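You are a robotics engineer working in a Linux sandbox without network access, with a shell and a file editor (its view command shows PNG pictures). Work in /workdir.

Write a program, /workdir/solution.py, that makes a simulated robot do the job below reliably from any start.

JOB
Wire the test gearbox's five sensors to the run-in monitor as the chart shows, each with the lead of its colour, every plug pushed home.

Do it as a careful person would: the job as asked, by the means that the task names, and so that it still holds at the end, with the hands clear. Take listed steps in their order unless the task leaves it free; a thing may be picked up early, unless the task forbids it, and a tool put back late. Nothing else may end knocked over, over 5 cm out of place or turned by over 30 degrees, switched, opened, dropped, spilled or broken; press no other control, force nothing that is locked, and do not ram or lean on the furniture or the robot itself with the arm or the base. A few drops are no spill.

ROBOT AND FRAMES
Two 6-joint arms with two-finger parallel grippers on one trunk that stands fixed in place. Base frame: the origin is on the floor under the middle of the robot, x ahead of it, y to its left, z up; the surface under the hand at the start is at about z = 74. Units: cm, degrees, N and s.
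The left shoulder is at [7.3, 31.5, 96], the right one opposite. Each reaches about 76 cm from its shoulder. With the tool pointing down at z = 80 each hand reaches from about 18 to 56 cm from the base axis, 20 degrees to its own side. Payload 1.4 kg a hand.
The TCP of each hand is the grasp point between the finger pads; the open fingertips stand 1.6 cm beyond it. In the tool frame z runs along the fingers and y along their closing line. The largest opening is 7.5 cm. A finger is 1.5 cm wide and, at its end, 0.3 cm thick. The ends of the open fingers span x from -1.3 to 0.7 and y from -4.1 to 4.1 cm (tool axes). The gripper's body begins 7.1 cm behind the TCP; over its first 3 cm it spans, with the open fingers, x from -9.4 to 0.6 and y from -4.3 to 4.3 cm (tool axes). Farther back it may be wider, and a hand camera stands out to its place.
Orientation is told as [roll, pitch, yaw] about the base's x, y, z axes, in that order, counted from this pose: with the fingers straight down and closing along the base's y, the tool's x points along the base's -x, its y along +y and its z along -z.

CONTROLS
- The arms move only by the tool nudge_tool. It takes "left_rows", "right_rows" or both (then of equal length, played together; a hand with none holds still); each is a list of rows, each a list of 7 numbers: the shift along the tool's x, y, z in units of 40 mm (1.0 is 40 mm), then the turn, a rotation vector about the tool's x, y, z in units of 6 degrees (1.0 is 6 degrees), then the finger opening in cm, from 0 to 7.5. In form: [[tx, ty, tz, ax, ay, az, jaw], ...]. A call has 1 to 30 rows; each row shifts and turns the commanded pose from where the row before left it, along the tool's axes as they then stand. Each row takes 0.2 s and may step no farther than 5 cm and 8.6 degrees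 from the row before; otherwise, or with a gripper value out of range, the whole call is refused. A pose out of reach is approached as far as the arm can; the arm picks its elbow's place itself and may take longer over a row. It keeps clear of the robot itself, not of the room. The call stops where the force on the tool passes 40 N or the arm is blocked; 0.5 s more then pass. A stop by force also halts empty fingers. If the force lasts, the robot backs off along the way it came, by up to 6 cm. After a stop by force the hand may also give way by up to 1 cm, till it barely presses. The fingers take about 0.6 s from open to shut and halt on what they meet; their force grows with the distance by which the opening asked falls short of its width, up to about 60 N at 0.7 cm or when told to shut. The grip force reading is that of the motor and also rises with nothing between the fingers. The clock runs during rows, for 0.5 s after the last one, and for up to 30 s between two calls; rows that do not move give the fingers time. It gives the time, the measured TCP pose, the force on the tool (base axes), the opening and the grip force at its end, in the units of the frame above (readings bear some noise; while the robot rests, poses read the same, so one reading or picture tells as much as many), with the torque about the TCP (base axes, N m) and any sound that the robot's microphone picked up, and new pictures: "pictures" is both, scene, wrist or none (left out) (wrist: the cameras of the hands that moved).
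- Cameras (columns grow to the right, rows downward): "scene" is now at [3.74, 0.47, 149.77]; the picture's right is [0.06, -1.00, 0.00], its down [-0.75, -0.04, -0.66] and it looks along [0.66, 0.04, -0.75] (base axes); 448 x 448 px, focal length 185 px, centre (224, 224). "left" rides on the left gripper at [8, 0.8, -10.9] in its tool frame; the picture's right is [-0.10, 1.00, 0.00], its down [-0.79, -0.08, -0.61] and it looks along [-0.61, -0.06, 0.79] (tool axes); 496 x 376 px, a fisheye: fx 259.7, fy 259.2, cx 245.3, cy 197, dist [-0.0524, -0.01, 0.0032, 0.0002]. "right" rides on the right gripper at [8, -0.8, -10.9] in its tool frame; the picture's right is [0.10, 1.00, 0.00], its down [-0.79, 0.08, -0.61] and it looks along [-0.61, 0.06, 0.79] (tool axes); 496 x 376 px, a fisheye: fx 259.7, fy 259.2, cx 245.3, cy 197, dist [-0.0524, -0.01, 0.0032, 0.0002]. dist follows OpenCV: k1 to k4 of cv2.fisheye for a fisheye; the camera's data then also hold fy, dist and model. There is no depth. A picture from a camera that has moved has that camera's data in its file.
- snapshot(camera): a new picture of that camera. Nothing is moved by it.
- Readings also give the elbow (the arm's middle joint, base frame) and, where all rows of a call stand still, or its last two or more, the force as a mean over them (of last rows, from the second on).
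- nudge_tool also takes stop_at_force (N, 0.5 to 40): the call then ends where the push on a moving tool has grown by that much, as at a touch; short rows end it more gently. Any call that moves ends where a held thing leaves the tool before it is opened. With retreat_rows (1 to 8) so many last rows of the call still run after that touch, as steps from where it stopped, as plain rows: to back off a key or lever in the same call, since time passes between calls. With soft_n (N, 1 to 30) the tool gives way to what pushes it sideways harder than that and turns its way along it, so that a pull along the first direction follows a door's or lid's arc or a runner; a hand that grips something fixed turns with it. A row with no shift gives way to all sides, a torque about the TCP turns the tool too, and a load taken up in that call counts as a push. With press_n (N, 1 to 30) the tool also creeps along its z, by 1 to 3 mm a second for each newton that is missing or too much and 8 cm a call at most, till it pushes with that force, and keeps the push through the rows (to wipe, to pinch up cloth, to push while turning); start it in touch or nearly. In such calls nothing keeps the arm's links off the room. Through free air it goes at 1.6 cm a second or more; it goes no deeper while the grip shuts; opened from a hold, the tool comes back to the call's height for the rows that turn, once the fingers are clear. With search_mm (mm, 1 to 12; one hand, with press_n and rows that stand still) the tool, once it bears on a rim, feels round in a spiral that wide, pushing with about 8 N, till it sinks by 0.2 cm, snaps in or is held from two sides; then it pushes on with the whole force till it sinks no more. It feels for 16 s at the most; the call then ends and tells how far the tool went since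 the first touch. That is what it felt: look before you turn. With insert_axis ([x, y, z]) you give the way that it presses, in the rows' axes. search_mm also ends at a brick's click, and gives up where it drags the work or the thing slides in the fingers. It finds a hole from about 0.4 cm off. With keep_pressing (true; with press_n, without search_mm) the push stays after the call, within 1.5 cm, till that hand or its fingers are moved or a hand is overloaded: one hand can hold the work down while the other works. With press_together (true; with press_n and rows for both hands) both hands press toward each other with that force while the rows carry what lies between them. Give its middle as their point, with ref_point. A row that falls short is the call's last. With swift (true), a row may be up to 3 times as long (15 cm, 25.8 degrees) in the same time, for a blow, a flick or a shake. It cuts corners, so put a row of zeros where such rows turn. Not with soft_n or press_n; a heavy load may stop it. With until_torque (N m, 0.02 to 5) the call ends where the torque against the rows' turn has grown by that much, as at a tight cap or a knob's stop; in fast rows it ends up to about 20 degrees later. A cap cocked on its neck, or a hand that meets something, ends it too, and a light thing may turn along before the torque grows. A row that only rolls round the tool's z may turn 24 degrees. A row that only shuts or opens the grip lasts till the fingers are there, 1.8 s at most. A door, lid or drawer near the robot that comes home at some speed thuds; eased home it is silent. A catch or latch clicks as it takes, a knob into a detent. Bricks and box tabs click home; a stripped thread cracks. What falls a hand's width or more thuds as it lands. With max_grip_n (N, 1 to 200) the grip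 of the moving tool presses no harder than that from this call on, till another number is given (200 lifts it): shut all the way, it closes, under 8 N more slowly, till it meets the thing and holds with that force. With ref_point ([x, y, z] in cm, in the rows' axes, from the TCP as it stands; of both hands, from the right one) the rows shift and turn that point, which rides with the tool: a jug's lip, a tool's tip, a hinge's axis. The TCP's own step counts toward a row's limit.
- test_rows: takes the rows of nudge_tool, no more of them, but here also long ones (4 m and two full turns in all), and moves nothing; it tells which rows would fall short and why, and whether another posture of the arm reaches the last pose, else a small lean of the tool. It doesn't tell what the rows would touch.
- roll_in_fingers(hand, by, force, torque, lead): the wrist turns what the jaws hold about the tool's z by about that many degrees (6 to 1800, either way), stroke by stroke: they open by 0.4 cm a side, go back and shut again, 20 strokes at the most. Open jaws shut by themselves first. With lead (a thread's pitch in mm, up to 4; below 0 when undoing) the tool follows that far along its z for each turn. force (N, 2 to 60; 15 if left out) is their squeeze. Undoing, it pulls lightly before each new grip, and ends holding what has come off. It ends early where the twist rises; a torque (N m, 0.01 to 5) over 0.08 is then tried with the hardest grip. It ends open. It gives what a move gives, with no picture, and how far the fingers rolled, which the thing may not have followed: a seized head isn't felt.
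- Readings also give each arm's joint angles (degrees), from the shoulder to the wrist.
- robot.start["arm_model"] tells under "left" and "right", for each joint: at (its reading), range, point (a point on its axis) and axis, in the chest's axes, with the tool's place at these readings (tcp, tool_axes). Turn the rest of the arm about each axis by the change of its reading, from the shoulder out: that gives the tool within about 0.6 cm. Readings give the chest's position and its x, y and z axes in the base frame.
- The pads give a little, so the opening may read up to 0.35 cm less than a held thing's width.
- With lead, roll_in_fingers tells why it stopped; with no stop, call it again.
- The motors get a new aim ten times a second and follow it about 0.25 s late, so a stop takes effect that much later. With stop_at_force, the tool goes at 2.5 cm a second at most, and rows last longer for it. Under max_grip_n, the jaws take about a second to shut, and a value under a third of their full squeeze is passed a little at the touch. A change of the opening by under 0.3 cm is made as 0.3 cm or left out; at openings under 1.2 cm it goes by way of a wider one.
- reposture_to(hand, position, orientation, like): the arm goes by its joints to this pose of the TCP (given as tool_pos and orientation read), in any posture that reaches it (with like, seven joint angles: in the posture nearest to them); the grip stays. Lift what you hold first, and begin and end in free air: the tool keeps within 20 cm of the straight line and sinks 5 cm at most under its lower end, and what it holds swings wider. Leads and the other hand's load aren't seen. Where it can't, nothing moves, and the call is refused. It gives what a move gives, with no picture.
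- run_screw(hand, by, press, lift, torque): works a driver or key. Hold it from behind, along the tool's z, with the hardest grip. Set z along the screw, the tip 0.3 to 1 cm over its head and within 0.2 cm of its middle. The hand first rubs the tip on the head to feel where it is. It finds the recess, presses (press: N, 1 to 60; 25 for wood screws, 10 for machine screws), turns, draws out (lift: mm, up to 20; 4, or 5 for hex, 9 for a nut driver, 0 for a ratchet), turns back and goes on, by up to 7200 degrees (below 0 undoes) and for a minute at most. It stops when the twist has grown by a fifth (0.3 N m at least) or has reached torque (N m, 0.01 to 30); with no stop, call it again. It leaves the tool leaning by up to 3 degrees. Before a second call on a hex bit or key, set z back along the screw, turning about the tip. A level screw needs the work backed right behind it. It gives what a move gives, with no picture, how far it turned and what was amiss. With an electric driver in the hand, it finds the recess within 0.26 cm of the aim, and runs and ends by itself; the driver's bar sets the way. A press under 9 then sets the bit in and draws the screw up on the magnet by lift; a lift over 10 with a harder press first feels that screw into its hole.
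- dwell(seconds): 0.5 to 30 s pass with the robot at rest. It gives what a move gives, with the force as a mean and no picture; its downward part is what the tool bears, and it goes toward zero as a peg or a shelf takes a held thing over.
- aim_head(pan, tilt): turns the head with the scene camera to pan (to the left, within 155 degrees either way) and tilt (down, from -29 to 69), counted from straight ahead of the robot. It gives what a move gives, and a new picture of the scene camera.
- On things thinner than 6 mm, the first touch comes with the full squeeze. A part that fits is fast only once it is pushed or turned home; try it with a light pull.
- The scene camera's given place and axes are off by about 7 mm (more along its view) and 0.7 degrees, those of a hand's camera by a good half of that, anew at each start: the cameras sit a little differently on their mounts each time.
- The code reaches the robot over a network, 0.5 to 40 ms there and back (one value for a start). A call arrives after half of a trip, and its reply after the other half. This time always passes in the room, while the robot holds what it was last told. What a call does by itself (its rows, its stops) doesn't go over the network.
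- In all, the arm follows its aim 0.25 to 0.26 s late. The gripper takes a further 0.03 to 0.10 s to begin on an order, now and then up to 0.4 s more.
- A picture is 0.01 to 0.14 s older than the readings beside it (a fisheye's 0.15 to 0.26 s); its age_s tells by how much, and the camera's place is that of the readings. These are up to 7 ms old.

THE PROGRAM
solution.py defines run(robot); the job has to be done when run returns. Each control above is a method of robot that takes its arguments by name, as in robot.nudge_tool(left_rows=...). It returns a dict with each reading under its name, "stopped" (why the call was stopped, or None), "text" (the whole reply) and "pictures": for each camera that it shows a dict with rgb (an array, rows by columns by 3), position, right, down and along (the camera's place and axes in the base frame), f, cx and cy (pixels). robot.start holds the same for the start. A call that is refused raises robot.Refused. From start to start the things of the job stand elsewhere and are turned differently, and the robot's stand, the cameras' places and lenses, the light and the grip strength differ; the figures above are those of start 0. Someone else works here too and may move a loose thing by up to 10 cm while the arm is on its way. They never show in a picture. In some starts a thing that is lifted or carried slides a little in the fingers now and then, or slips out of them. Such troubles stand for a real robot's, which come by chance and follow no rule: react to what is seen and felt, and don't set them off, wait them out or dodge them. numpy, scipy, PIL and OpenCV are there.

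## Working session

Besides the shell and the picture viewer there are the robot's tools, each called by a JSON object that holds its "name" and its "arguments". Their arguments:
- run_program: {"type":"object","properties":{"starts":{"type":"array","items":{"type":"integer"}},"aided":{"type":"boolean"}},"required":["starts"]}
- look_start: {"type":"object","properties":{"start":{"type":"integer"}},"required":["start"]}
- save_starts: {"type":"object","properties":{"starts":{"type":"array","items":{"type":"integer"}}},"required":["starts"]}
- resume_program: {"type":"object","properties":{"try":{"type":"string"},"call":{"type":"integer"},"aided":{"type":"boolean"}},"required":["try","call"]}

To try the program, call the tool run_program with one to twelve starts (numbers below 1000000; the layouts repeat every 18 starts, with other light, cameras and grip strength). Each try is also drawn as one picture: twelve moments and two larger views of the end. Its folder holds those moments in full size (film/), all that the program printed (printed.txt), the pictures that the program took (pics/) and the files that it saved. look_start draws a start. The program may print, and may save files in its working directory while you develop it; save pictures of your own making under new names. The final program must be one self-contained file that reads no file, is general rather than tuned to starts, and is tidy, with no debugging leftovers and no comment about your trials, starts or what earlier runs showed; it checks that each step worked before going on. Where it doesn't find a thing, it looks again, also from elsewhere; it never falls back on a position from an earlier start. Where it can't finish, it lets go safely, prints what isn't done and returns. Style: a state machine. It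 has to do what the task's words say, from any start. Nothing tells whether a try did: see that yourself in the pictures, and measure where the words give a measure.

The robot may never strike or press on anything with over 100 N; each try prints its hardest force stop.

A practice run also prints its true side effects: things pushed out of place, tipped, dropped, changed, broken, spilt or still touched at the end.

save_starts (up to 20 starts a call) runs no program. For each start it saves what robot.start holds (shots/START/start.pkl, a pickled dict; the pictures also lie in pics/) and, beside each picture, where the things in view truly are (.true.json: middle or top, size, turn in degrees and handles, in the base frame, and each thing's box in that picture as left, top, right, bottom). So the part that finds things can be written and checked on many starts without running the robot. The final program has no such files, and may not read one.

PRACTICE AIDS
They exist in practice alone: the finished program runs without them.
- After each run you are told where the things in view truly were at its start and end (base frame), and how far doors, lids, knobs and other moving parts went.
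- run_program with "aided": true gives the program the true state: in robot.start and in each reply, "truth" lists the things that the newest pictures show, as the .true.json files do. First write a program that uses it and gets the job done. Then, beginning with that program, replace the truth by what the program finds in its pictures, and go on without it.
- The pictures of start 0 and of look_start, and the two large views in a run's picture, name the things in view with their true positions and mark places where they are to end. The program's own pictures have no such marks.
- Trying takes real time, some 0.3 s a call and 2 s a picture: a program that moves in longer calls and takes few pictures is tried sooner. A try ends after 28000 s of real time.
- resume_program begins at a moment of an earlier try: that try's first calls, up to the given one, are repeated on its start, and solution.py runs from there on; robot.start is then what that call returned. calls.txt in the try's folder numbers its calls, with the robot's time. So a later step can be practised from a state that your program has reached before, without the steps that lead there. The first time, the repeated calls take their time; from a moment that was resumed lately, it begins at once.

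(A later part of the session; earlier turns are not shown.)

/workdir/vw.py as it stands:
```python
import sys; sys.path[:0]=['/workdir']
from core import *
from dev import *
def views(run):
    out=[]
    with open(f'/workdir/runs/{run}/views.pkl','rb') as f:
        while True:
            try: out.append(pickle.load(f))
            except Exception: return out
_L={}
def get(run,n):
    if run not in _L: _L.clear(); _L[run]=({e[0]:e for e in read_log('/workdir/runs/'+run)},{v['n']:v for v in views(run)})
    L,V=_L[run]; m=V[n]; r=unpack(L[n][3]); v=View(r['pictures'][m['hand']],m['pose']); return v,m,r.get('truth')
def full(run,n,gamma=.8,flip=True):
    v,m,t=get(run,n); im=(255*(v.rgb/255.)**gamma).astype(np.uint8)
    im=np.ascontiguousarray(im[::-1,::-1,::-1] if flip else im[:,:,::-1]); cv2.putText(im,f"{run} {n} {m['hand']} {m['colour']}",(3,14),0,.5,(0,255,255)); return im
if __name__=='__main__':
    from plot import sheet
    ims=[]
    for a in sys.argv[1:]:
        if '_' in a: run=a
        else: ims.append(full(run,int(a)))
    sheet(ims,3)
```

```bash
cd /workdir && cat src/b_arm.py
```

```text
# ---------------------------------------------------------------- arms

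# The fingers, the gripper's body, the wrist and the camera (tool frame), and the platform under the shoulders.
HAND_POINTS = np.vstack([
    outline_points([*box_points([0.5, -2.2, 1.55], [0.6, 2.2, 1.55]), *box_points([-9.4, -4.3, -7.1], [0.6, 4.3, -7.1])]),
    outline_points(box_points([-9.4, -5.0, -10.1], [0.6, 5.0, -7.1])),
    outline_points(box_points([-7.8, -3.5, -22.0], [-0.8, 3.5, -10.1])),
    box_points([6.7, -2.1, -12.2], [9.3, 2.1, -9.6])])
PLATFORM = box_points([-50.0, -90.0, 0.0], [17.5, 90.0, 92.5])


class Chain:
    """Kinematics of one arm."""

    def __init__(self, start, hand):
        model = start["arm_model"][hand]
        chest = frame(start["chest position"], np.array(start["chest axes"], float).T)
        self.used = [i for i, axis in enumerate(model["axis"]) if np.linalg.norm(axis) > 0.5]
        self.zero = np.array(model["at"], float)[self.used]
        self.low, self.high = np.array(model["range"], float)[self.used].T
        self.points = apply(chest, np.array(model["point"])[self.used])
        axes = np.array(model["axis"])[self.used] @ chest[:3, :3].T
        self.axes = axes / np.linalg.norm(axes, axis=1)[:, None]
        self.tool = chest @ frame(model["tcp"], Rotation.from_matrix(np.array(model["tool_axes"]).T).as_matrix())

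    def linkage(self, angles):
        """Tool pose, and a point and the axis of each joint."""
        turn, shift, points, axes = np.eye(3), np.zeros(3), [], []
        for point, axis, angle in zip(self.points, self.axes, angles - self.zero):
            points.append(turn @ point + shift)
            axes.append(turn @ axis)
            step = rot(axis * angle)
            shift = shift + turn @ (point - step @ point)
            turn = turn @ step
        return frame(shift, turn) @ self.tool, np.array(points), np.array(axes)

    def forward(self, angles):
        return self.linkage(angles)[0]

    def jacobian(self, angles):
        """Tool pose, and its shift (cm) and turn (degrees) for each degree of each joint."""
        pose, points, axes = self.linkage(angles)
        return pose, np.vstack([np.radians(np.cross(axes, pose[:3, 3] - points)).T, axes.T])

    def weight(self, angles):
        """Roughly the torque (N m) that the arm's own weight puts on each joint."""
        pose, points, axes = self.linkage(angles)
        middles = np.vstack([(points[1:4] + points[2:5]) / 2, points[5], (points[5] + pose[:3, 3]) / 2])
        forces = np.outer([1.2, 1.0, 0.4, 0.4, 0.7], [0, 0, -9.8]) / 100.0
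        return np.array([np.cross(middles[first:] - point, forces[first:]).sum(0) @ axis
                         for first, point, axis in zip((0, 0, 1, 2, 3, 4), points, axes)])

    def solve(self, goal, guess, exact=True):
        """Joint angles for a tool pose; where it is out of reach, None or (not `exact`) the nearest ones."""
        low, high = np.maximum(self.low, [-999, -999, 9.0, -999, -999, -999]), self.high
        angles, weight = np.clip(guess, low, high), np.array([1, 1, 1, 0.3, 0.3, 0.3])
        best, least = angles, np.inf
        for _ in range(40):
            pose, slope = self.jacobian(angles)
            error = weight * np.r_[goal[:3, 3] - pose[:3, 3], rotvec(goal[:3, :3] @ pose[:3, :3].T)]
            size = np.linalg.norm(error)
            if size < 2e-3:
                return angles
            if size < least:
                best, least = angles, size
            slope = slope * weight[:, None]
            for _ in range(3):
                step = slope.T @ np.linalg.solve(slope @ slope.T + (1e-5 + 1e-3 * size) * np.eye(6), error)
                stuck = (angles <= low) & (step < 0) | (angles >= high) & (step > 0)
                if not stuck.any():
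                    break
                slope = slope * ~stuck
            moved = np.clip(angles + step * min(1.0, 30.0 / max(np.abs(step).max(), 1e-9)), low, high)
            if np.abs(moved - angles).max() < 1e-3 * size:
                break
            angles = moved
        return None if exact else best


class Calibration:
    """Kalman filter for what the readings leave out.

    For each arm: constant joint offsets, posture-dependent joint offsets that fade as the arm
    moves, and the seat of its camera.  Last come the test stand's x, y and heading.
    """

    OFFSET_MEAN = np.array([0.0, 1.3, -1.4, 0.0, 0.0, 0.0])
    OFFSET_SPREAD = np.array([0.6, 0.7, 0.7, 2.5, 2.0, 2.5])
    DRIFT_SPREAD = np.array([0.12, 0.15, 0.2, 0.3, 0.3, 0.25])
    SEAT_SPREAD = np.array([0.4, 0.4, 0.5, 0.45, 0.45, 0.45])

    def __init__(self):
        self.restart(np.zeros(3))

    def restart(self, stand):
        self.values = np.r_[np.tile(np.r_[self.OFFSET_MEAN, np.zeros(12)], 2), stand]
        self.covariance = spread(*np.tile(np.r_[self.OFFSET_SPREAD, self.DRIFT_SPREAD, self.SEAT_SPREAD], 2), 1.5, 1.5, 1.5)

    @staticmethod
    def slots(hand):
        return 18 * HANDS.index(hand) + np.arange(18)

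    def stand(self, values=None):
        x, y, heading = (self.values if values is None else values)[-3:]
        return level_pose([x, y, BENCH_Z], heading)

    def fade(self, hand, travel):
        """The arm's joints have turned by `travel` degrees."""
        drift = self.slots(hand)[6:12]
        keep = np.exp(-np.linalg.norm(travel) / 120.0 - np.minimum(np.abs(travel), 1.0) * 0.1)
        self.values[drift] *= keep
        self.covariance[drift, :] *= keep[:, None]
        self.covariance[:, drift] *= keep[None, :]
        self.covariance[drift, drift] += (1 - keep ** 2) * self.DRIFT_SPREAD ** 2

    def doubt(self, hand):
        """What was expected has not been seen: trust this arm's joint offsets less."""
        offsets = self.slots(hand)[:6]
        self.covariance[offsets, offsets] += (1.5 * self.DRIFT_SPREAD) ** 2

    def trial(self, hand, residual):
        """Values and covariance after a measurement; `residual` gives its errors in standard deviations."""
        used = np.r_[self.slots(hand), 36, 37, 38]
        information = np.linalg.inv(self.covariance[np.ix_(used, used)])
        gain = self.covariance[:, used] @ information

        def spread_out(part):
            return self.values + gain @ (part - self.values[used])

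        part, covariance = least_squares(lambda p: residual(spread_out(p)), self.values[used], information, steps=4)
        return spread_out(part), self.covariance + gain @ (covariance - self.covariance[np.ix_(used, used)]) @ gain.T


class Setback(Exception):
    """A step that did not work."""


class Arm:
    """One arm, moved by true tool poses: calibration, backlash and joint friction are allowed for."""

    BACKLASH = np.array([0.23, 0.0, 0.0, 0.0, 0.38, 0.27])
    FRICTION = np.array([0.4, 0.28, 0.79, 0.65, 0.73, 0.8])
    FRICTION_BY_WEIGHT = np.array([0.0, 0.12, 0.02, 0.27, 0.72, 0.0])
    SAG_BY_WEIGHT = np.array([0.0, 0.025, 0.02, 0.26, 0.39, 0.0])
    COMPLIANCE = np.degrees(1.0 / np.array([80.0, 80.0, 80.0, 10.0, 10.0, 10.0]))

    def __init__(self, robot, hand, calibration, team):
        self.robot, self.hand, self.calibration, self.team = robot, hand, calibration, team
        self.side = 1.0 if hand == "left" else -1.0
        self.chain = Chain(robot.start, hand)
        self.motor = np.array(robot.start[hand + "_joint angles"], float)[self.chain.used]
        self.command = self.motor.copy()
        self.slack = np.zeros(6)
        self.load = np.zeros(6)
        self.jaw = 7.5
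        self.holding = False
        self.astray = True
        self.mount = None
        self.sounds = ""
        self.read(robot.start)

    # -- readings

    def read(self, reply):
        hand = self.hand
        turn = Rotation.from_euler("xyz", reply[hand + "_orientation"], degrees=True).as_matrix()
        self.reading = frame(reply[hand + "_tool_pos"], turn @ TOOL_DOWN)
        motor = np.array(reply[hand + "_joint angles"], float)[self.chain.used]
        pose, slope = self.chain.jacobian(motor)
        error = np.r_[self.reading[:3, 3] - pose[:3, 3], rotvec(self.reading[:3, :3] @ pose[:3, :3].T)]
        weight = np.array([3.0, 3.0, 3.0, 1.0, 1.0, 1.0])
        slope = slope * weight[:, None]
        motor += np.linalg.solve(slope.T @ slope + np.eye(6), slope.T @ (weight * error))
        self.travel = motor - self.motor
        self.slack = np.clip(self.slack + self.travel, -self.BACKLASH, self.BACKLASH)
        self.calibration.fade(hand, self.travel)
        self.motor = motor
        self.width = reply[hand + "_gripper_width"]
        self.force = np.array(reply[hand + "_contact_force"], float)
        self.sounds += reply.get("heard") or ""
        self.reply = reply

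    def heard(self, sound):
        """Whether this sound has come since the last asking."""
        came, self.sounds = sound in self.sounds, self.sounds.replace(sound, "")
        return came

    def offsets(self, values=None):
        own = (self.calibration.values if values is None else values)[Calibration.slots(self.hand)]
        return own[:6] + own[6:12]

    def angles(self, values=None):
        return self.motor - self.slack + self.offsets(values)

    def tool(self, values=None):
        return self.chain.forward(self.angles(values))

    def seat(self, values=None):
        """The camera's pose in the tool frame."""
        own = (self.calibration.values if values is None else values)[Calibration.slots(self.hand)]
        return self.mount @ frame(own[12:15], rot(own[15:]))

    def camera(self, values=None):
        return self.tool(values) @ self.seat(values)

    def look(self):
        self.read(self.robot.dwell(seconds=0.5))
        view = View(self.robot.snapshot(camera=self.hand)["pictures"][self.hand])
        if self.mount is None:
            self.mount = inverse(self.reading) @ view.given_pose
        view.pose = self.camera()
        return view

    # -- planning

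    def posture(self, pose):
        """True joint angles for a tool pose, elbow up; None where it is out of reach."""
        base = self.chain.points[0]
        wrist = apply(pose, [-4.3, 0, -17.0]) - base
        swing = np.degrees(np.arctan2(wrist[1], wrist[0])) * self.chain.axes[0, 2]
        guess = np.array([swing, 30.0, 100.0, 20.0, 90.0, 0.0])
        guess[5] = np.clip(-heading_of(inverse(self.chain.forward(guess)) @ pose), -110.0, 110.0)
        return self.chain.solve(pose, guess)

    def platform_gap(self, angles):
        return box_distance(PLATFORM, apply(self.chain.forward(angles - self.offsets()), HAND_POINTS)).min()

    def easy_posture(self, pose, margin=2.0, bend=17.0):
        """Like `posture`, with the joints `margin` degrees within their ranges, the elbow bent and the platform clear."""
        angles = self.posture(pose)
        if angles is None or self.platform_gap(angles) < 0.3:
            return None
        motor = angles - self.offsets()
        spare = min((motor - self.chain.low).min(), (self.chain.high - motor).min())
        return angles if spare >= margin and motor[2] >= bend else None

    def reaches(self, *poses, **limits):
        return all(self.easy_posture(pose, **limits) is not None for pose in poses)

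    def bearing(self, position):
        """The direction from the shoulder to a place."""
        way = np.asarray(position)[:2] - self.chain.points[0, :2]
        return np.degrees(np.arctan2(way[1], way[0]))

    def facing(self, position, tilt, turn=0.0):
        """A tool pose whose fingers lean away from the shoulder, or `turn` degrees to the left of that."""
        return tool_pose(position, tilt, self.bearing(position) + turn)

    # -- moving

    def take_over(self, pose):
        """Go to a pose by the joints, which also fixes the commanded pose."""
        orientation = Rotation.from_matrix(pose[:3, :3] @ TOOL_DOWN).as_euler("xyz", degrees=True)
        self.read(self.robot.reposture_to(hand=self.hand, position=pose[:3, 3].tolist(), orientation=orientation.tolist(),
                                          like=list(self.reply[self.hand + "_joint angles"])))
        self.command, self.astray = self.chain.solve(pose, self.motor, exact=False), False

    def give_up(self, reason):
        """After a stop, the commanded pose of neither arm is known exactly any more."""
        for arm in self.team:
            arm.command, arm.load, arm.astray = arm.motor.copy(), np.zeros(6), True
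        raise Setback(reason)

    def send(self, commands, jaw=None):
        """Play commanded joint angles as rows."""
        self.jaw = self.jaw if jaw is None else jaw
        rows, last = [], self.chain.forward(self.command)
        for command in commands:
            goal, origin = self.chain.forward(command), last
            distance, angle = separation(origin, goal)
            parts = int(max(distance / 4.8, angle / 8.3)) + 1
            for part in range(1, parts + 1):
                pose = blend(origin, goal, part / parts)
                step = inverse(last) @ pose
                rows.append([*(step[:3, 3] / 4.0), *(rotvec(step[:3, :3]) / 6.0), self.jaw])
                last = pose
        rows += [[0, 0, 0, 0, 0, 0, self.jaw]] * 2
        for first in range(0, len(rows), 30):
            batch = [[float(v) for v in row] for row in rows[first:first + 30]]
            reply = self.robot.nudge_tool(**{self.hand + "_rows": batch})
            self.read(reply)
            lost = self.holding and self.width < 1.0
            if lost or reply["stopped"]:
                self.holding &= not lost
                self.give_up("the plug slipped out" if lost else reply["stopped"])
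        if len(commands):
            self.command = np.array(commands[-1])

    def strain(self, angles, point, force):
        """How far the joints give (degrees) when a point of the tool pushes with this force."""
        pose, points, axes = self.chain.linkage(angles)
        return self.COMPLIANCE * np.sum(axes * np.cross(apply(pose, point) - points, force), axis=1) / 100.0

    def drag(self, angles):
        """How far friction holds each joint back, and how far it sags (degrees)."""
        weight = self.chain.weight(angles)
        return self.FRICTION + self.FRICTION_BY_WEIGHT * np.abs(weight), self.SAG_BY_WEIGHT * weight

    def follow(self, path, jaw=None, loads=None):
        """Follow true joint angles, leading each joint by its play, its friction and the load it is to bear."""
        offsets, reached = self.offsets(), self.angles()
        command, commands = self.command - self.load, []
        for index, angles in enumerate(path):
            moving = np.abs(angles - reached) > 0.1
            friction, sag = self.drag(angles)
            lead = np.sign(angles - reached) * (self.BACKLASH + friction) - sag
            reached = np.where(moving, angles, reached)
            command = np.where(moving, angles - offsets + lead, command)
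            self.load = np.zeros(6) if loads is None else loads[index]
            commands.append(np.clip(command + self.load, self.chain.low + 0.2, self.chain.high - 0.2))
        self.send(commands, jaw)
        distance, angle = separation(self.tool(), self.chain.forward(path[-1]))
        if loads is None and (distance > 2.8 or angle > 9.0):
            self.give_up("the hand did not get where it was sent")

    def route(self, poses, step=4.0):
        """True joint angles along straight lines through these poses, turning the way round that the joints allow."""
        path, angles, origin = [], self.angles(), self.tool()
        for pose in poses:
            first, last = angles, self.posture(pose)
            if last is None:
                raise Setback("a pose is out of reach")
            parts = int(max(separation(origin, pose)[0] / step, np.abs(last - first).max() / (1.8 * step))) + 1
            for share in np.arange(1, parts + 1) / parts:
                between = first + share * (last - first)
                goal = frame(blend(origin, pose, share)[:3, 3], self.chain.forward(between)[:3, :3])
                angles = self.chain.solve(goal, between, exact=False)
                path.append(angles)
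            origin = pose
        return path

    def move(self, *poses, jaw=None, step=4.0):
        self.follow(self.route(poses, step), jaw)

    def haul(self, *poses, step=4.0):
        """Like `move`, where something may hold the hand back; gives how far below its goal it stays."""
        path = self.route(poses, step)
        self.follow(path, loads=np.zeros((len(path), 6)))
        return poses[-1][2, 3] - self.tool()[2, 3]

    def settle(self, pose, point=(0, 0, 0), slack=(0.1, 0.1, 0.1), lean=2.0, tries=6):
        """Bring a point of the tool to within `slack` (cm, base axes) of its place at this pose.

        The joints stick and slip, so each correction uses as few and as short levers as will do.
        """
        weight = 1.0 / np.r_[slack, lean, lean, lean]
        for _ in range(tries):
            tool, points, axes = self.chain.linkage(self.angles())
            spot = apply(tool, point)
            error = weight * np.r_[apply(pose, point) - spot, rotvec(pose[:3, :3] @ tool[:3, :3].T)]
            if np.abs(error).max() < 1.0:
                break
            slope = weight[:, None] * np.vstack([np.radians(np.cross(axes, spot - points)).T, axes.T])
            options = []
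            for chosen in itertools.product((0.0, 1.0), repeat=6):
                part = slope * chosen
                step = np.linalg.solve(part.T @ part + 0.01 * np.eye(6), part.T @ error)
                options.append((np.sum((error - part @ step) ** 2) + np.sum((0.17 * part) ** 2), step))
            step = min(options[1:], key=lambda option: option[0])[1]
            way = np.sign(step) * (np.abs(step) > 0.03)
            friction, sag = self.drag(self.angles())
            aim = self.motor - self.slack + step + way * (self.BACKLASH + friction) - sag
            aim = np.where((aim - self.command) * way < 0.15, self.command + 0.15 * way, aim)
            eased = self.motor - sag + np.clip(self.command - self.motor + sag, -0.6 * friction, 0.6 * friction)
            self.send([np.where(way != 0, aim, eased)])

    def shut(self, on_edge):
        """Shut the fingers; tells whether they hold a plug's body alone, by two faces or, if it is on edge, two edges."""
        self.send([], 0.0)
        self.holding = 1.2 < self.width < (2.12 if on_edge else 1.62)
        return self.holding

    def release(self, jaw=3.0):
        self.holding = False
        self.send([], jaw)
```

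```bash
cd /workdir && cat src/d_plugs.py
```

```text
# ---------------------------------------------------------------- seeing the plugs

def lathe_points(*rings):
    turn = np.linspace(0, 2 * np.pi, 12, endpoint=False)
    return np.vstack([np.c_[np.full(12, x), radius * np.cos(turn), radius * np.sin(turn)] for x, radius in rings])


def rounded_box(low, high, radius):
    ways = np.array([way for way in itertools.product((-1.0, -0.5, 0.0, 0.5, 1.0), repeat=3) if np.abs(way).max() == 1])
    ways = ways / np.linalg.norm(ways, axis=1)[:, None]
    middle = (np.array(low) + high) / 2
    return np.array([corner + radius * way for corner in box_points(np.add(low, radius), np.subtract(high, radius))
                     for way in ways if ((corner - middle) * way >= 0).all()])


BODY = rounded_box([-1.41, -0.73, -0.73], [1.48, 0.73, 0.73], 0.3)
RELIEF = lathe_points((-1.4, 0.45), (-2.8, 0.25))
COLLAR = lathe_points((1.4, 0.65), (PLUG_COLLAR, 0.65))
PIN = lathe_points((PLUG_COLLAR, 0.3), (PLUG_TIP - 0.2, 0.3), (PLUG_TIP, 0.1))
BEYOND_PIN = box_points([PLUG_TIP + 0.6, -0.7, -0.4], [PLUG_TIP + 1.6, 0.7, -0.1])

# What stands on and beside the bench, and the bench's top (stand frame).
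MONITOR = box_points([0, -24.2, 0], [13.0, 3.3, 13.7])
SENSOR_ROW = box_points([0, 5.0, 0], [4.0, 35.0, 9.0])
GEARBOX = box_points([3.0, 5.0, 0], [16.0, 35.0, 19.0])
WALL = box_points([-60.0, 70.0, -20.0], [60.0, 120.0, 120.0])
BENCH_LOW, BENCH_HIGH = np.array([-20.0, -56.0]), np.array([40.0, 64.0])


def ramp(values, low, high):
    return np.clip((values - low) / (high - low), 0.0, 1.0)


def fill(canvas, pixels, value=1.0):
    hull = cv2.convexHull(np.round(np.clip(pixels, -2000, 2000) * 16).astype(np.int32))
    return cv2.fillConvexPoly(canvas, hull, value, cv2.LINE_8, 4)


class Sight:
    """What a view shows: for each pixel, how much it has of each lead's colour and of bare metal."""

    def __init__(self, view):
        self.view = view
        logs = np.log(cv2.GaussianBlur(view.rgb.astype(np.float32), (0, 0), 0.6) + 6.0)
        warm, cool, light = logs[..., 0] - logs[..., 1], logs[..., 1] - logs[..., 2], logs.max(2)
        wood = (warm > 0.11) & (warm < 0.42) & (cool > 0.18) & (cool < 0.62) & (light > 4.0)
        wood_warm, wood_cool, wood_light = [np.median(part[wood]) if wood.sum() > 500 else usual
                                            for part, usual in ((warm, 0.23), (cool, 0.34), (light, 4.8))]
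        grey = 1.0 - ramp(np.hypot(warm - 0.02, cool - 0.03) / np.hypot(wood_warm, wood_cool), 0.3, 0.65)
        lit = ramp(light, 2.7, 3.1)
        self.maps = {
            "red": ramp(warm - wood_warm, 0.25, 0.6) * (1.0 - ramp(cool - wood_cool, 0.3, 0.6)) * lit,
            "green": ramp(-warm, 0.0, 0.35) * ramp(cool, 0.0, 0.15) * lit,
            "blue": ramp(-cool, 0.05, 0.35) * lit,
            "yellow": ramp(cool - wood_cool, 0.15, 0.45) * ramp(warm, -0.15, -0.02) * ramp(-warm, -0.7, -0.5) * lit,
            "white": grey * ramp(light - wood_light, -0.45, -0.2),
            "metal": grey * ramp(light - wood_light, -0.9, -0.6)}
        self.grey, self.light = grey, light
        self.shown = (1.0 - grey * (1.0 - ramp(light - wood_light, -0.9, -0.6))) * lit
        rows, columns = np.indices(light.shape)
        self.shown *= view.within(np.stack([columns, rows], -1))

    def body_mask(self, pose):
        return fill(np.zeros(self.light.shape, np.uint8), self.view.project(apply(pose, BODY)), 1) > 0

    def cover(self, colour, pose):
        """The share of a plug's body at this pose that has this colour."""
        inside = self.body_mask(pose)
        return self.maps[colour][inside].sum() / max(inside.sum(), 1)

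    def own(self, colour, pose):
        """The map of a colour; white is judged against the light on a plug at this pose."""
        inside = self.body_mask(pose)
        if colour != "white" or not inside.any():
            return self.maps[colour]
        return self.grey * ramp(self.light - np.percentile((self.light * self.grey)[inside], 65), -0.9, -0.2)

    def hide(self, corners):
        """Leave out what the hull of these points covers in the picture."""
        points = outline_points(corners, 7)
        points = points[apply(inverse(self.view.pose), points)[:, 2] > 1.0]
        if len(points) > 2:
            fill(self.shown, self.view.project(points), 0.0)

    def from_above(self, points, name):
        pixels = self.view.project(points)
        return lookup(self.maps[name] * self.shown, pixels), lookup(self.shown, pixels)

    def match(self, colour, centre, headings, reach, cell):
        """The pose of a plug lying near `centre` that fits best, how well it fits and how much of it is seen."""
        half, room = int(7.0 / cell), int(reach / cell)
        size, eye = 2 * (half + room) + 1, self.view.pose[:3, 3] - centre
        points = grid(centre - [(half + room) * cell, (half + room) * cell, 0], [cell, 0, 0], [0, cell, 0], size, size)
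        own, shown = self.from_above(points, colour)
        own, metal = 2 * own - shown, 2 * self.from_above(points, "metal")[0] - shown
        band = cv2.getStructuringElement(cv2.MORPH_ELLIPSE, (2 * int(0.5 / cell) + 1,) * 2)
        best = (-np.inf,)
        for heading in headings:
            parts = []
            for part in (BODY, RELIEF, PIN, BEYOND_PIN):
                part = part @ rot([0, 0, heading]).T
                flat = eye[:2] + (part[:, :2] - eye[:2]) * (eye[2] / (eye[2] - part[:, 2:]))
                parts.append(fill(np.zeros((2 * half + 1,) * 2, np.float32), flat / cell + half))
            plastic = np.maximum(parts[0], parts[1])
            pin = parts[2] * (1 - plastic)
            whole = plastic + pin
            own_shape = plastic - (cv2.dilate(plastic, band) - plastic) * (1 - pin * (colour == "white"))
            own_shape -= pin * (colour != "white")
            pin_shape = pin - 0.4 * cv2.dilate(pin, band) * (1 - whole)
            fits = cv2.matchTemplate(own, own_shape, cv2.TM_CCORR) + cv2.matchTemplate(metal, pin_shape, cv2.TM_CCORR)
            if colour == "white":
                fits -= 3.0 * cv2.matchTemplate(own + shown, parts[3], cv2.TM_CCORR)
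            row, column = np.unravel_index(fits.argmax(), fits.shape)
            fit = fits[row, column] / (np.abs(own_shape).sum() + np.abs(pin_shape).sum())
            if fit > best[0]:
                window = np.s_[row:row + 2 * half + 1, column:column + 2 * half + 1]
                filled = ((own + shown)[window] * parts[0]).sum() / (2 * parts[0].sum())
                best = (fit, filled, level_pose(points[row + half, column + half], heading))
        return best

    def relief_light(self, pose):
        """How bright a white plug's strain relief would be at this pose; its pin is darker."""
        return self.view.sample(apply(pose, grid([-2.0, -0.15, 0.2], [-0.2, 0, 0], [0, 0.1, 0], 6, 4)), self.light).mean()

    def plug_near(self, colour, centre, headings=range(0, 360, 12), reach=1.0):
        """Like `match`, from coarse to fine."""
        rough, fits = self.match(colour, centre, headings, reach, 0.15)[2], []
        for turn in (0.0, 180.0) if colour == "white" else (0.0,):
            pose = self.match(colour, rough[:3, 3], heading_of(rough) + turn + np.arange(-24, 25, 12), 0.6, 0.15)[2]
            fit, _, pose = self.match(colour, pose[:3, 3], heading_of(pose) + np.arange(-9, 10, 3), 0.4, 0.08)
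            fits.append((fit + 0.4 * self.relief_light(pose), pose))
        pose = max(fits, key=lambda fit: fit[0])[1]
        return self.match(colour, pose[:3, 3], heading_of(pose) + np.arange(-2, 3), 0.2, 0.05)

    def plugs(self, colour, stand, reach=42.0):
        """The plugs of this colour that lie on the bench, best fit first."""
        cell, low = 0.2, BENCH_LOW - 3.0
        width, height = ((BENCH_HIGH + 3.0 - low) / cell).astype(int)
        points = apply(stand, grid([*low, PLUG_HALF[2]], [cell, 0, 0], [0, cell, 0], width, height))
        rays = points - self.view.pose[:3, 3]
        distance = np.linalg.norm(rays, axis=-1)
        own = self.from_above(points, colour)[0] * (distance < reach) * (-rays[..., 2] > 0.4 * distance)
        solid = cv2.GaussianBlur(own, (0, 0), 0.5 / cell)
        apart = solid - cv2.GaussianBlur(own, (0, 0), 1.5 / cell)
        peaks = np.nonzero((solid == ndimage.maximum_filter(solid, 13)) & (solid > 0.58) & (apart > 0.1))
        found = []
        for index in np.argsort(-apart[peaks])[:8]:
            fit, filled, pose = self.plug_near(colour, points[peaks][index])
            if fit > 0.35 and filled > 0.6:
                found.append((fit, filled, pose))
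        found.sort(key=lambda item: -item[0])
        return [item for index, item in enumerate(found)
                if all(separation(item[2], other[2])[0] > 1.4 for other in found[:index])]


def body_outline(view, pose):
    """Points of the plug where its body's outline runs in a view, and the outward normals in the picture."""
    body, *others = [view.project(apply(pose, part)).astype(np.float32) for part in (BODY, RELIEF, COLLAR, PIN)]
    ring = cv2.convexHull(body, returnPoints=False)[:, 0]
    ring = np.r_[ring, ring[0]]
    run = np.r_[0.0, np.cumsum(np.linalg.norm(np.diff(body[ring], axis=0), axis=1))]

    def spaced(values, shift=0.0):
        stations = (np.linspace(0.0, run[-1], 64, endpoint=False) + shift) % run[-1]
        return np.stack([np.interp(stations, run, column) for column in values[ring].T], -1)

    along = spaced(body, 1.0) - spaced(body, -1.0)
    normals = np.c_[along[:, 1], -along[:, 0]] / np.maximum(np.linalg.norm(along, axis=1), 1e-6)[:, None]
    hulls = [cv2.convexHull(other) for other in others]
    free = [all(cv2.pointPolygonTest(hull, tuple(pixel), True) < -0.5 for hull in hulls) for pixel in spaced(body)]
    return spaced(BODY)[free], normals[free]


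def find_edges(rgb, own, pixels, normals, reach):
    """The pixels, along these normals, at which a plug's colour ends, and how clear each such edge is."""
    offsets = np.arange(-reach - 3.0, reach + 3.01, 0.5)
    lines = pixels[:, None] + offsets[:, None] * normals[:, None]
    sideways = (normals[:, ::-1] * [1, -1])[:, None]
    colours = np.mean([lookup(rgb, lines + shift * sideways) for shift in (-1.2, 0.0, 1.2)], 0)
    slope = 2.0 * np.linalg.norm(ndimage.gaussian_filter1d(colours, 1.4, axis=1, order=1), axis=2)
    ending = np.clip(-14.0 * ndimage.gaussian_filter1d(lookup(own, lines), 3.0, axis=1, order=1), 0.0, 1.0)
    peak = (slope >= np.roll(slope, 1, 1)) & (slope > np.roll(slope, -1, 1)) & (np.abs(offsets) <= reach)
    clear = peak * ending * slope / (slope + 4.0)
    rows, best = np.arange(len(pixels)), (clear * np.exp(-0.5 * (offsets / reach) ** 2)).argmax(1).clip(1, None)
    before, at, after = (slope[rows, best + shift] for shift in (-1, 0, 1))
    offset = offsets[best] + 0.25 * peak[rows, best] * (after - before) / np.maximum(2 * at - before - after, 1e-3)
    return pixels + offset[:, None] * normals, clear[rows, best]


def trace_plug(sight, colour, pose, covariance):
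    """Fit a plug's body to the edges in a close view, starting from a pose that is known to this covariance.

    Gives the new pose and covariance, and the share of the outline that is seen where it should be.
    """
    view, root = sight.view, np.linalg.cholesky(covariance)
    rgb, own = view.rgb.astype(np.float32), sight.own(colour, pose)

    def pixels_at(values, points):
        return view.project(apply(nudged(pose, root @ values), points))

    def slopes(values, points, normals):
        here = pixels_at(values, points)
        return np.array([((pixels_at(values + 1e-3 * e, points) - here) * normals).sum(1) for e in np.eye(6)]).T * 1e3

    def fit(values, reaches):
        for reach in reaches:
            points, normals = body_outline(view, nudged(pose, root @ values))
            if len(points) < 12:
                return -1.0, 0.0, values, np.eye(6)
            edges, clear = find_edges(rgb, own, pixels_at(values, points), normals, reach)
            slope = slopes(values, points, normals)
            for _ in range(3):
                error = ((pixels_at(values, points) - edges) * normals).sum(1)
                weight = clear / (1.0 + (error / (0.3 * reach)) ** 2) ** 2 / (0.3 * reach) ** 2
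                normal = slope.T @ (slope * weight[:, None]) + np.eye(6)
                values = values - np.linalg.solve(normal, slope.T @ (weight * error) + values)
        share = np.mean(ramp(clear, 0.05, 0.3) * (1.0 - ramp(np.abs(error), 0.7, 1.7)))
        bare = np.mean(1.0 - ramp(lookup(own, (pixels_at(values, points) - 2.0 * normals)[None]), 0.1, 0.5))
        pivot = np.log1p(((root @ values)[4] / 2.5) ** 2)
        return share - bare - 0.015 * values @ values - 0.04 * pivot, share, values, normal

    points, normals = body_outline(view, pose)
    if len(points) < 12 or not view.within(view.project(pose[:3, 3]), 10.0):
        return pose, covariance, 0.0
    ways = np.linalg.svd(slopes(np.zeros(6), points, normals), full_matrices=False)[2]
    starts = [np.zeros(6), *ways[:2], *-ways[:2], 2.0 * ways[0], -2.0 * ways[0]]
    results = [fit(start, (8.0, 6.0, 4.0, 2.5, 2.5)) for start in starts] + [fit(np.zeros(6), (3.0, 2.5, 2.5))]
    _, share, values, normal = max(results, key=lambda result: result[0])
    return nudged(pose, root @ values), root @ np.linalg.inv(normal) @ root.T, share


def rolled(plug, angle):
    return plug @ frame(axes=rot([angle, 0, 0]))


def trace_lying_plug(sight, colour, flat):
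    """Like `trace_plug`, for a plug that lies flat, or that its lead holds on an edge or on the pin's tip."""
    eye, fits = sight.view.pose[:3, 3], []
    for pitch, roll in itertools.product((0.0, 12.0, 22.0), (0.0, 45.0)):
        rise = max(0.006 * roll, PLUG_TIP * np.sin(np.radians(pitch)) - 0.5)
        pose = shifted(flat, (eye - flat[:3, 3]) * rise / (eye[2] - flat[2, 3]))
        pose = rolled(nudged(pose, [0, 0, 0, 0, pitch, 0]), roll)
        ray = np.r_[apply(inverse(pose), eye), 0, 0, 0]
        doubt = spread(0.4, 0.3, 0.3, 14.0 if fits else 4.0, 6.0, 5.0) + np.outer(ray, ray) / (ray @ ray)
        plug, doubt, share = trace_plug(sight, colour, pose, doubt)
        if not fits and share > 0.8:
            return plug, doubt, share
        sunk = max(0.0, PLUG_Z + rise - 0.3 - plug[2, 3])
        fits.append((share - 0.4 * sunk - 0.1 * bool(fits) - 0.002 * pitch, plug, doubt, share))
    return max(fits, key=lambda fit: fit[0])[1:]
```

```bash
cd /workdir && sed -n 295,306p src/g_job.py; cat ed.py; cat exp/drive.py; cat final.py; cat solution.py; ls runs | tail -20
```

```text
        return shifted(self.bench.seated_pose(self.socket, 0.0, self.roll) @ inverse(HELD_FORWARD), [-2.0, 0, 8.0])

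    def look_at_socket(self):
        """How far beyond home the plug in the current socket is, seen from above; raises if it is not there."""
        arm, bench, socket = self.arm, self.bench, self.socket
        self.home.discard(socket)
        view = arm.look()
        holes = register(arm, view, 1.0, 1, bench.empty_sockets())
        sight, doubt = Sight(view), spread(0.8, 0.12, 0.06, 15.0, 1.0, 1.0) if holes else spread(0.8, 0.3, 0.15, 15.0, 1.0, 1.0)
        plug, _, share = max((trace_plug(sight, self.colour, bench.seated_pose(socket, -0.4, roll), doubt)
                              for roll in (self.roll / 2, self.roll / 2 + 45.0)), key=lambda fit: fit[2])
        depth = (inverse(bench.seated_pose(socket)) @ plug)[0, 3]
def sub(f,a,b):
    s=open('/workdir/src/'+f).read(); assert s.count(a)==1,(f,a,s.count(a)); open('/workdir/src/'+f,'w').write(s.replace(a,b))
def cut(f,a,b,new):
    s=open('/workdir/src/'+f).read(); assert s.count(a)==1,(f,a,s.count(a)); i=s.index(a); j=s.index(b,i+1) if b else len(s)
    open('/workdir/src/'+f,'w').write(s[:i]+new+s[j:])
from core import *
import core
from dev import *
def fmt(o):
    if isinstance(o,np.ndarray) and o.shape==(4,4): return f'<{o[0,3]:.1f},{o[1,3]:.1f},{o[2,3]:.2f},{heading_of(o):.0f}>'
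    if isinstance(o,dict): return '{'+' '.join(f'{k}:{fmt(v)}' for k,v in o.items() if not(isinstance(v,list) and not v))+'}'
    if isinstance(o,(list,tuple)): return '['+','.join(fmt(v) for v in o)+']'
    if isinstance(o,(float,np.floating)): return f'{o:.2f}'
    return str(o)
FILM=os.path.exists('/workdir/FILM')
LOG=[None,None,None]
def log(self,*w):
    r=self.robot; s=f'{r.n} '+' '.join(fmt(x) for x in w)
    if FILM and w[0] in('laid','set down','hung'): r.snapshot(camera='scene')
    if r.truth and self.colour and w[0] in ('laid','set down','seat','held','low','hung'):
        s+='  T '+' '.join(f"{t['centre']}/{t['yaw']-90:.0f}/{t.get('tilt')}" for t in plugs(r,self.colour))
    print(s,file=LOG[0],flush=True)
Job.log=log
look=Arm.look
def spy(self):
    v=look(self); j=LOG[2]
    try: stand=j.bench.stand
    except Exception: stand=None
    pickle.dump(dict(n=self.robot.n,hand=self.hand,pose=v.pose,tool=self.tool(),stand=stand,state=j.state,colour=j.colour,filled=dict(j.bench.filled),held=getattr(j,'held',None),socket=j.socket,caller=sys._getframe(1).f_code.co_name),LOG[1]); LOG[1].flush()
    return v
Arm.look=spy
def drive(robot,ck=None,until=None,limit=1500,setup=None):
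    import builtins,traceback
    cv2.setNumThreads(1)
    LOG[0]=open('dev.txt','w'); LOG[1]=open('views.pkl','wb')
    def both(*a,**k):
        builtins.print(r.n,*[str(x)[:110] for x in a],**k); builtins.print(r.n,'!!',*a,file=LOG[0],flush=True)
    core.print=both
    if ck: r=Tap(robot,int(os.path.basename(ck)[:4])); job=load('/workdir/runs/'+ck,r)
    else: r=Tap(robot); job=Job(r)
    LOG[2]=job
    if setup: setup(job)
    t0=time.time()
    while job.state and not (until and until(job)) and r.n<limit and not os.path.exists('/workdir/STOP'):
        for a in job.arms: a.reply={k:v for k,v in a.reply.items() if k not in('pictures','truth')}
        save(r,job,job.state)
        try: job.step()
        except Exception:
            both(traceback.format_exc()[-100:]); builtins.print(traceback.format_exc(),file=LOG[0],flush=True); break
    both('END',job.state,len(job.bench.filled),job.efforts,r.n,'calls',int(time.time()-t0),'s',int(time.process_time()),'cpu')
import re
s=open('/workdir/src/0_head.txt').read()+open('/workdir/core.py').read()
s=s.replace('''    def log(self, *words):
        pass

''','')
s=''.join(l for l in s.splitlines(True) if not l.lstrip().startswith('self.log('))
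open('/workdir/final_solution.py','w').write(s); compile(s,'x','exec'); print(len(s.splitlines()),'lines')
import sys; sys.path[:0]=['/workdir','/workdir/exp']
from drive import drive
def run(robot): drive(robot,limit=1200)
039_start13
039_start2
039_start3
039_start4
039_start5
039_start7
039_start8
039_start9
040_start0
040_start1
040_start10
040_start12
040_start14
040_start15
040_start16
040_start17
040_start2
040_start5
040_start6
040_start9
```

```bash
cd /workdir && grep -h '!!' runs/040_*/dev.txt | sed -E 's/^[0-9]+ !! //; s/^(red|green|blue|yellow|white), //' | sed -E 's/[0-9]+\.[0-9]+/N/g' | cut -c1-90 | sort | uniq -c | sort -rn | head -40; grep -c 'hover.* 5.00 ' runs/040_*/dev.txt runs/039_*/dev.txt
```

```text
     20 take_plug: the plug does not lie as it was seen
     12 All five leads are wired as the chart shows.
      8 take_plug: the plug cannot be gripped as it lies
      3 take_plug: the fingers shut to N cm, so not on the plug alone
      3 take_plug: a pose is out of reach
      3 aim: the plug slipped out
      2 push: stopped in row 24 (left hand): the force on the tool passed its limit at 40 N (the r
      2 push: stopped in row 16 (left hand): the force on the tool passed its limit at 40 N (the r
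      2 lay_out: the hand did not get where it was sent
      2 aim: the plug sits askew in the fingers
      1 take_plug: the hand did not get where it was sent
      1 push: stopped in row 23 (left hand): the force on the tool passed its limit at 40 N (the r
      1 push: stopped in row 18 (left hand): the force on the tool passed its limit at 40 N (the r
      1 push: stopped in row 15 (left hand): the force on the tool passed its limit at 40 N (the r
      1 push: stopped in row 10 (left hand): the force on the tool passed its limit at 40 N (the r
      1 lay_out: the plug slipped out
      1 lay_out: stopped in row 15 (left hand): the force on the tool passed its limit at 54 N (th
      1 lay_out: stopped in row 13 (right hand): the arm was blocked; the commanded pose is now th
      1 aim: the pin does not find its hole
      1 END None 10 {'yellow': 7, 'red': 3, 'blue': 12, 'green': 2, 'white': 1, None: 0} 852 calls
      1 END None 10 {'yellow': 6, 'red': 1, 'blue': 2, 'green': 4, 'white': 0, None: 0} 651 calls 
      1 END None 10 {'yellow': 5, 'red': 1, 'blue': 2, 'green': 1, 'white': 1, None: 0} 591 calls 
      1 END None 10 {'yellow': 3, 'red': 6, 'blue': 2, 'green': 2, 'white': 1, None: 0} 676 calls 
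      1 END None 10 {'yellow': 3, 'red': 1, 'blue': 1, 'green': 1, 'white': 8, None: 0} 664 calls 
      1 END None 10 {'yellow': 2, 'red': 1, 'blue': 4, 'green': 2, 'white': 3, None: 0} 611 calls 
      1 END None 10 {'yellow': 1, 'red': 9, 'blue': 1, 'green': 6, 'white': 1, None: 0} 761 calls 
      1 END None 10 {'yellow': 1, 'red': 1, 'blue': 5, 'green': 5, 'white': 1, None: 0} 628 calls 
      1 END None 10 {'yellow': 1, 'red': 1, 'blue': 1, 'green': 3, 'white': 1, None: 0} 514 calls 
      1 END None 10 {'yellow': 1, 'red': 1, 'blue': 1, 'green': 2, 'white': 0, None: 0} 517 calls 
      1 END None 10 {'yellow': 1, 'red': 1, 'blue': 1, 'green': 1, 'white': 19, None: 0} 717 calls
      1 END None 10 {'yellow': 1, 'red': 1, 'blue': 1, 'green': 1, 'white': 0, None: 0} 499 calls 
runs/040_start0/dev.txt:0
runs/040_start1/dev.txt:0
runs/040_start10/dev.txt:4
runs/040_start12/dev.txt:1
runs/040_start14/dev.txt:0
runs/040_start15/dev.txt:1
runs/040_start16/dev.txt:0
runs/040_start17/dev.txt:0
runs/040_start2/dev.txt:0
runs/040_start5/dev.txt:0
runs/040_start6/dev.txt:0
runs/040_start9/dev.txt:0
runs/039_start1/dev.txt:0
runs/039_start10/dev.txt:0
runs/039_start11/dev.txt:0
runs/039_start12/dev.txt:0
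runs/039_start13/dev.txt:0
runs/039_start2/dev.txt:0
runs/039_start3/dev.txt:0
runs/039_start4/dev.txt:0
runs/039_start5/dev.txt:1
runs/039_start7/dev.txt:0
runs/039_start8/dev.txt:1
runs/039_start9/dev.txt:0
```

```bash
cd /workdir && cat src/a_geom.py | sed -n 1,110p; cat dev.py | head -80
```

```text
import itertools

import cv2
import numpy as np
from scipy import ndimage
from scipy.spatial.transform import Rotation

HANDS = ("left", "right")
COLOURS = ("yellow", "red", "blue", "green", "white")
SENSORS = ("SPEED", "INPUT", "LAYSHAFT", "OUTPUT", "OIL")
SOCKET_NAMES = (*SENSORS, "CH 1", "CH 2", "CH 3", "CH 4", "CH 5")

# The test stand (cm), in its own frame: origin on the bench under the CH 1 jack, x into the
# panels, y to the left.  Sockets 0-4 are the gearbox's sensors, 5-9 the monitor's channels.
BENCH_Z = 74.0
SOCKET_HEIGHT = 5.0
SOCKET_Y = np.array([30.8, 25.6, 20.2, 14.6, 9.0, 0.0, -5.2, -10.4, -15.6, -20.8])

# A plug (cm), in its own frame: origin in the middle of the body, x along the pin, z up.
PLUG_HALF = np.array([1.4, 0.75, 0.75])
PLUG_COLLAR = 1.6
PLUG_TIP = 4.6
PLUG_Z = BENCH_Z + PLUG_HALF[2]

# The corner of a fingertip that the hand's camera sees (tool frame; y is beyond half the opening).
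FINGERTIP = np.array([0.55, 0.1, 1.55])


# ---------------------------------------------------------------- geometry

def rot(vector):
    """Rotation matrix of a rotation vector in degrees."""
    return cv2.Rodrigues(np.radians(np.asarray(vector, float)))[0]


def rotvec(matrix):
    return Rotation.from_matrix(matrix).as_rotvec(degrees=True)


def frame(position=(0, 0, 0), axes=None):
    pose = np.eye(4)
    pose[:3, 3] = position
    if axes is not None:
        pose[:3, :3] = axes
    return pose


def inverse(pose):
    return frame(-pose[:3, :3].T @ pose[:3, 3], pose[:3, :3].T)


def apply(pose, points):
    return np.asarray(points, float) @ pose[:3, :3].T + pose[:3, 3]


def shifted(pose, offset):
    return frame(pose[:3, 3] + offset, pose[:3, :3])


def nudged(pose, values):
    """A pose shifted (cm) and turned (degrees) in its own frame."""
    return pose @ frame(values[:3], rot(values[3:]))


def blend(a, b, share):
    turn = rot(share * rotvec(a[:3, :3].T @ b[:3, :3]))
    return frame(a[:3, 3] + share * (b[:3, 3] - a[:3, 3]), a[:3, :3] @ turn)


def separation(a, b):
    """Distance (cm) and angle (degrees) between two poses."""
    return np.linalg.norm(a[:3, 3] - b[:3, 3]), np.linalg.norm(rotvec(a[:3, :3].T @ b[:3, :3]))


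def wrap(angle):
    return (angle + 180.0) % 360.0 - 180.0


def heading_of(pose):
    return np.degrees(np.arctan2(pose[1, 0], pose[0, 0]))


def level_pose(position, heading):
    return frame(position, rot([0, 0, heading]))


TOOL_DOWN = np.diag([-1.0, 1.0, -1.0])


def tool_pose(position, tilt=0.0, yaw=0.0):
    """Fingers leaning `tilt` degrees from straight down toward the direction `yaw`."""
    return frame(position, rot([0, 0, yaw]) @ rot([0, -tilt, 0]) @ TOOL_DOWN)


def grid(origin, across, down, width, height):
    """Points of a plane, as rows by columns by 3."""
    u, v = np.meshgrid(np.arange(width), np.arange(height))
    return np.asarray(origin, float) + u[..., None] * np.asarray(across) + v[..., None] * np.asarray(down)


def box_points(low, high):
    return np.array(list(itertools.product(*zip(low, high))), float)


def outline_points(corners, count=5):
    """Points along the lines between all pairs of corners."""
    pairs = np.array(list(itertools.combinations(np.asarray(corners, float), 2)))
    shares = np.linspace(0, 1, count)[:, None, None]
    return (pairs[:, 0] * shares + pairs[:, 1] * (1 - shares)).reshape(-1, 3)

"""Development harness: logs calls, saves checkpoints."""
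import pickle, copyreg, io, os, cv2, numpy as np, time, sys
np.set_printoptions(precision=2,suppress=True,linewidth=200)
def pack(r):
    if not isinstance(r,dict) or not r.get('pictures'): return r
    r=dict(r); r['pictures']={k:dict(p,rgb=cv2.imencode('.png',p['rgb'])[1].tobytes()) for k,p in r['pictures'].items()}
    return r
def unpack(r):
    if not isinstance(r,dict) or not r.get('pictures'): return r
    r=dict(r); r['pictures']={k:dict(p,rgb=cv2.imdecode(np.frombuffer(p['rgb'],np.uint8),1)) for k,p in r['pictures'].items()}
    return r
class Tap:
    def __init__(self,robot,n=0):
        self._r=robot; self.n=n; self.start=robot.start; self.Refused=robot.Refused; self.truth=robot.start.get('truth')
        self._f=open('log.pkl','wb'); pickle.dump((n,'start',{},pack(robot.start)),self._f)
    def __getattr__(self,name):
        if name.startswith('_'): raise AttributeError(name)
        f=getattr(self._r,name)
        def call(**kw):
            self.n+=1
            try: r=f(**kw)
            except self.Refused as e:
                pickle.dump((self.n,name,kw,str(e)),self._f); self._f.flush(); raise
            if r.get('truth'): self.truth=r['truth']
            pickle.dump((self.n,name,kw,pack(r)),self._f); self._f.flush()
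            return r
        return call
class Refused(Exception): pass
class Replay:
    """Feeds logged replies."""
    Refused=Refused
    def __init__(self,folder,n=0):
        self.log={e[0]:e for e in read_log(folder)}; self.n=n; self.start=unpack(self.log[min(self.log)][3]); self.truth=None
    def __getattr__(self,name):
        if name.startswith('_'): raise AttributeError(name)
        def call(**kw):
            self.n+=1
            if self.n not in self.log: raise EOFError
            n,nm,k,r=self.log[self.n]
            if nm!=name: raise EOFError(f'call {n}: logged {nm}, asked {name}')
            if isinstance(r,str): raise Refused(r)
            if r.get('truth'): self.truth=r['truth']
            return unpack(r)
        return call
def read_log(folder):
    out=[]
    with open(os.path.join(folder,'log.pkl'),'rb') as f:
        while True:
            try: out.append(pickle.load(f))
            except Exception: return out
class _P(pickle.Pickler):
    def persistent_id(self,o): return 'robot' if isinstance(o,(Tap,Replay)) else None
def save(tap,state,name=''):
    os.makedirs('ck',exist_ok=True)
    with open(f'ck/{tap.n:04d}{"_"+name if name else ""}.pkl','wb') as f: _P(f).dump(state)
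def load(path,tap):
    class U(pickle.Unpickler):
        def persistent_load(self,p): return tap
    return U(open(path,'rb')).load()
def plugs(tap,colour):
    out=[]
    for t in tap.truth or []:
        if t['name']==colour+' plug': out.append(t)
    return out
def show(tag,a,goal=None):
    t=a.tool(); s=f'{a.robot.n} {tag} pos {t[:3,3]} w {a.width} F {a.force}'
    from core import rotvec
    if goal is not None: s+=f' err {t[:3,3]-goal[:3,3]} {rotvec(t[:3,:3]@goal[:3,:3].T)}'
    print(s)
def tr(tap,colour): print('   ',[(t['centre'],t['yaw']-90,t.get('tilt')) for t in plugs(tap,colour)])
def notes(a): return [l for l in a.reply['text'].split('\n') if not l.startswith(('left','right','time','chest','head','stops so'))]
```

```bash
cd /workdir && for f in runs/040_*/dev.txt; do grep -B2 'does not lie as' $f | grep -E 'hover|!!' | sed "s#^#$(echo $f | cut -d/ -f2) #" | cut -c1-130; done | grep hover; cat hv3.py
```

```text
040_start10 409 hover <38.4,-0.0,74.75,-94> 0.31 0.00 True 45.00 left
040_start10 417 hover <37.0,-4.9,74.75,96> 0.42 6.00 True 45.00 left
040_start10 426 hover <37.7,2.2,74.75,-105> 0.24 -6.00 False 45.00 right
040_start10 438 hover <39.2,0.5,74.75,72> 0.33 6.00 True 45.00 left
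040_start10 450 hover <38.2,2.3,74.75,-96> 0.24 -6.00 False 45.00 right
040_start10 462 hover <38.9,-1.0,74.75,81> 0.35 6.00 True 45.00 left
040_start10 474 hover <37.7,2.1,74.75,-106> 0.26 -6.00 False 45.00 right
040_start10 486 hover <38.9,-0.9,74.75,80> 0.35 6.00 True 45.00 left
040_start10 498 hover <37.8,2.2,74.75,-106> 0.22 -6.00 False 45.00 right
040_start10 510 hover <39.0,-1.0,74.75,81> 0.36 6.00 True 45.00 left
040_start10 522 hover <37.7,2.2,74.75,-110> 0.23 -6.00 False 45.00 right
040_start10 534 hover <39.1,0.1,74.75,75> 0.34 6.00 True 45.00 left
040_start10 589 hover <39.1,0.1,74.75,-81> 0.39 0.00 False 5.00 right
040_start17 255 hover <39.3,23.8,74.75,-126> 0.64 0.00 True 45.00 left
040_start17 279 hover <39.3,23.8,74.75,-124> 0.62 0.00 True 45.00 left
040_start2 399 hover <33.8,31.0,74.75,57> 0.38 0.00 True 45.00 left
040_start2 407 hover <33.9,31.3,74.75,57> 0.38 0.00 True 45.00 left
040_start2 415 hover <34.5,32.3,74.75,53> 0.30 0.00 True 45.00 left
040_start6 647 hover <45.9,-53.3,74.75,-59> 0.40 0.00 True 45.00 right
040_start6 670 hover <44.7,-53.0,74.75,-70> 0.27 0.00 True 45.00 right
from vw import *
from plot import sheet
ims=[]
def draw(v,poses,Z=5,w=48,h=42):
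    c=v.project(poses[0][:3,3])
    im=cv2.getRectSubPix(v.rgb,(2*w+1,2*h+1),(float(c[0]),float(c[1]))); im=(255*(im/255.)**.8).astype(np.uint8)
    im=np.ascontiguousarray(cv2.resize(im,None,fx=Z,fy=Z,interpolation=cv2.INTER_CUBIC)[:,:,::-1])
    f=lambda p:tuple(np.round((p-c+[w,h]+.5)*Z).astype(int).tolist())
    for pose,col in zip(poses,[(0,255,0),(0,0,255),(255,0,0)]):
        for p in v.project(apply(pose,body_outline(v,pose)[0])): cv2.circle(im,f(p),1,col,-1)
        cv2.circle(im,f(v.project(apply(pose,[PLUG_TIP,0,0]))),3,col,1); cv2.circle(im,f(v.project(apply(pose,[-2.8,0,0]))),3,col,1)
    return np.ascontiguousarray(im[::-1,::-1])
if __name__=='__main__':
  for a in sys.argv[1:]:
    if '_' in a: run=a; continue
    v,m,t=get(run,int(a)); p0=m['tool']@m['held']
    p1,_,share=trace_plug(Sight(v),m['colour'],p0,spread(.4,0.06,0.3,0.7,7.0,0.7))
    im=draw(v,[p0,p1]); cv2.putText(im,f"{run} {a} {share:.2f} {rotvec((inverse(p0)@p1)[:3,:3])[1]:.1f}",(3,14),0,.5,(0,255,255)); ims.append(im)
  sheet(ims,3)
```

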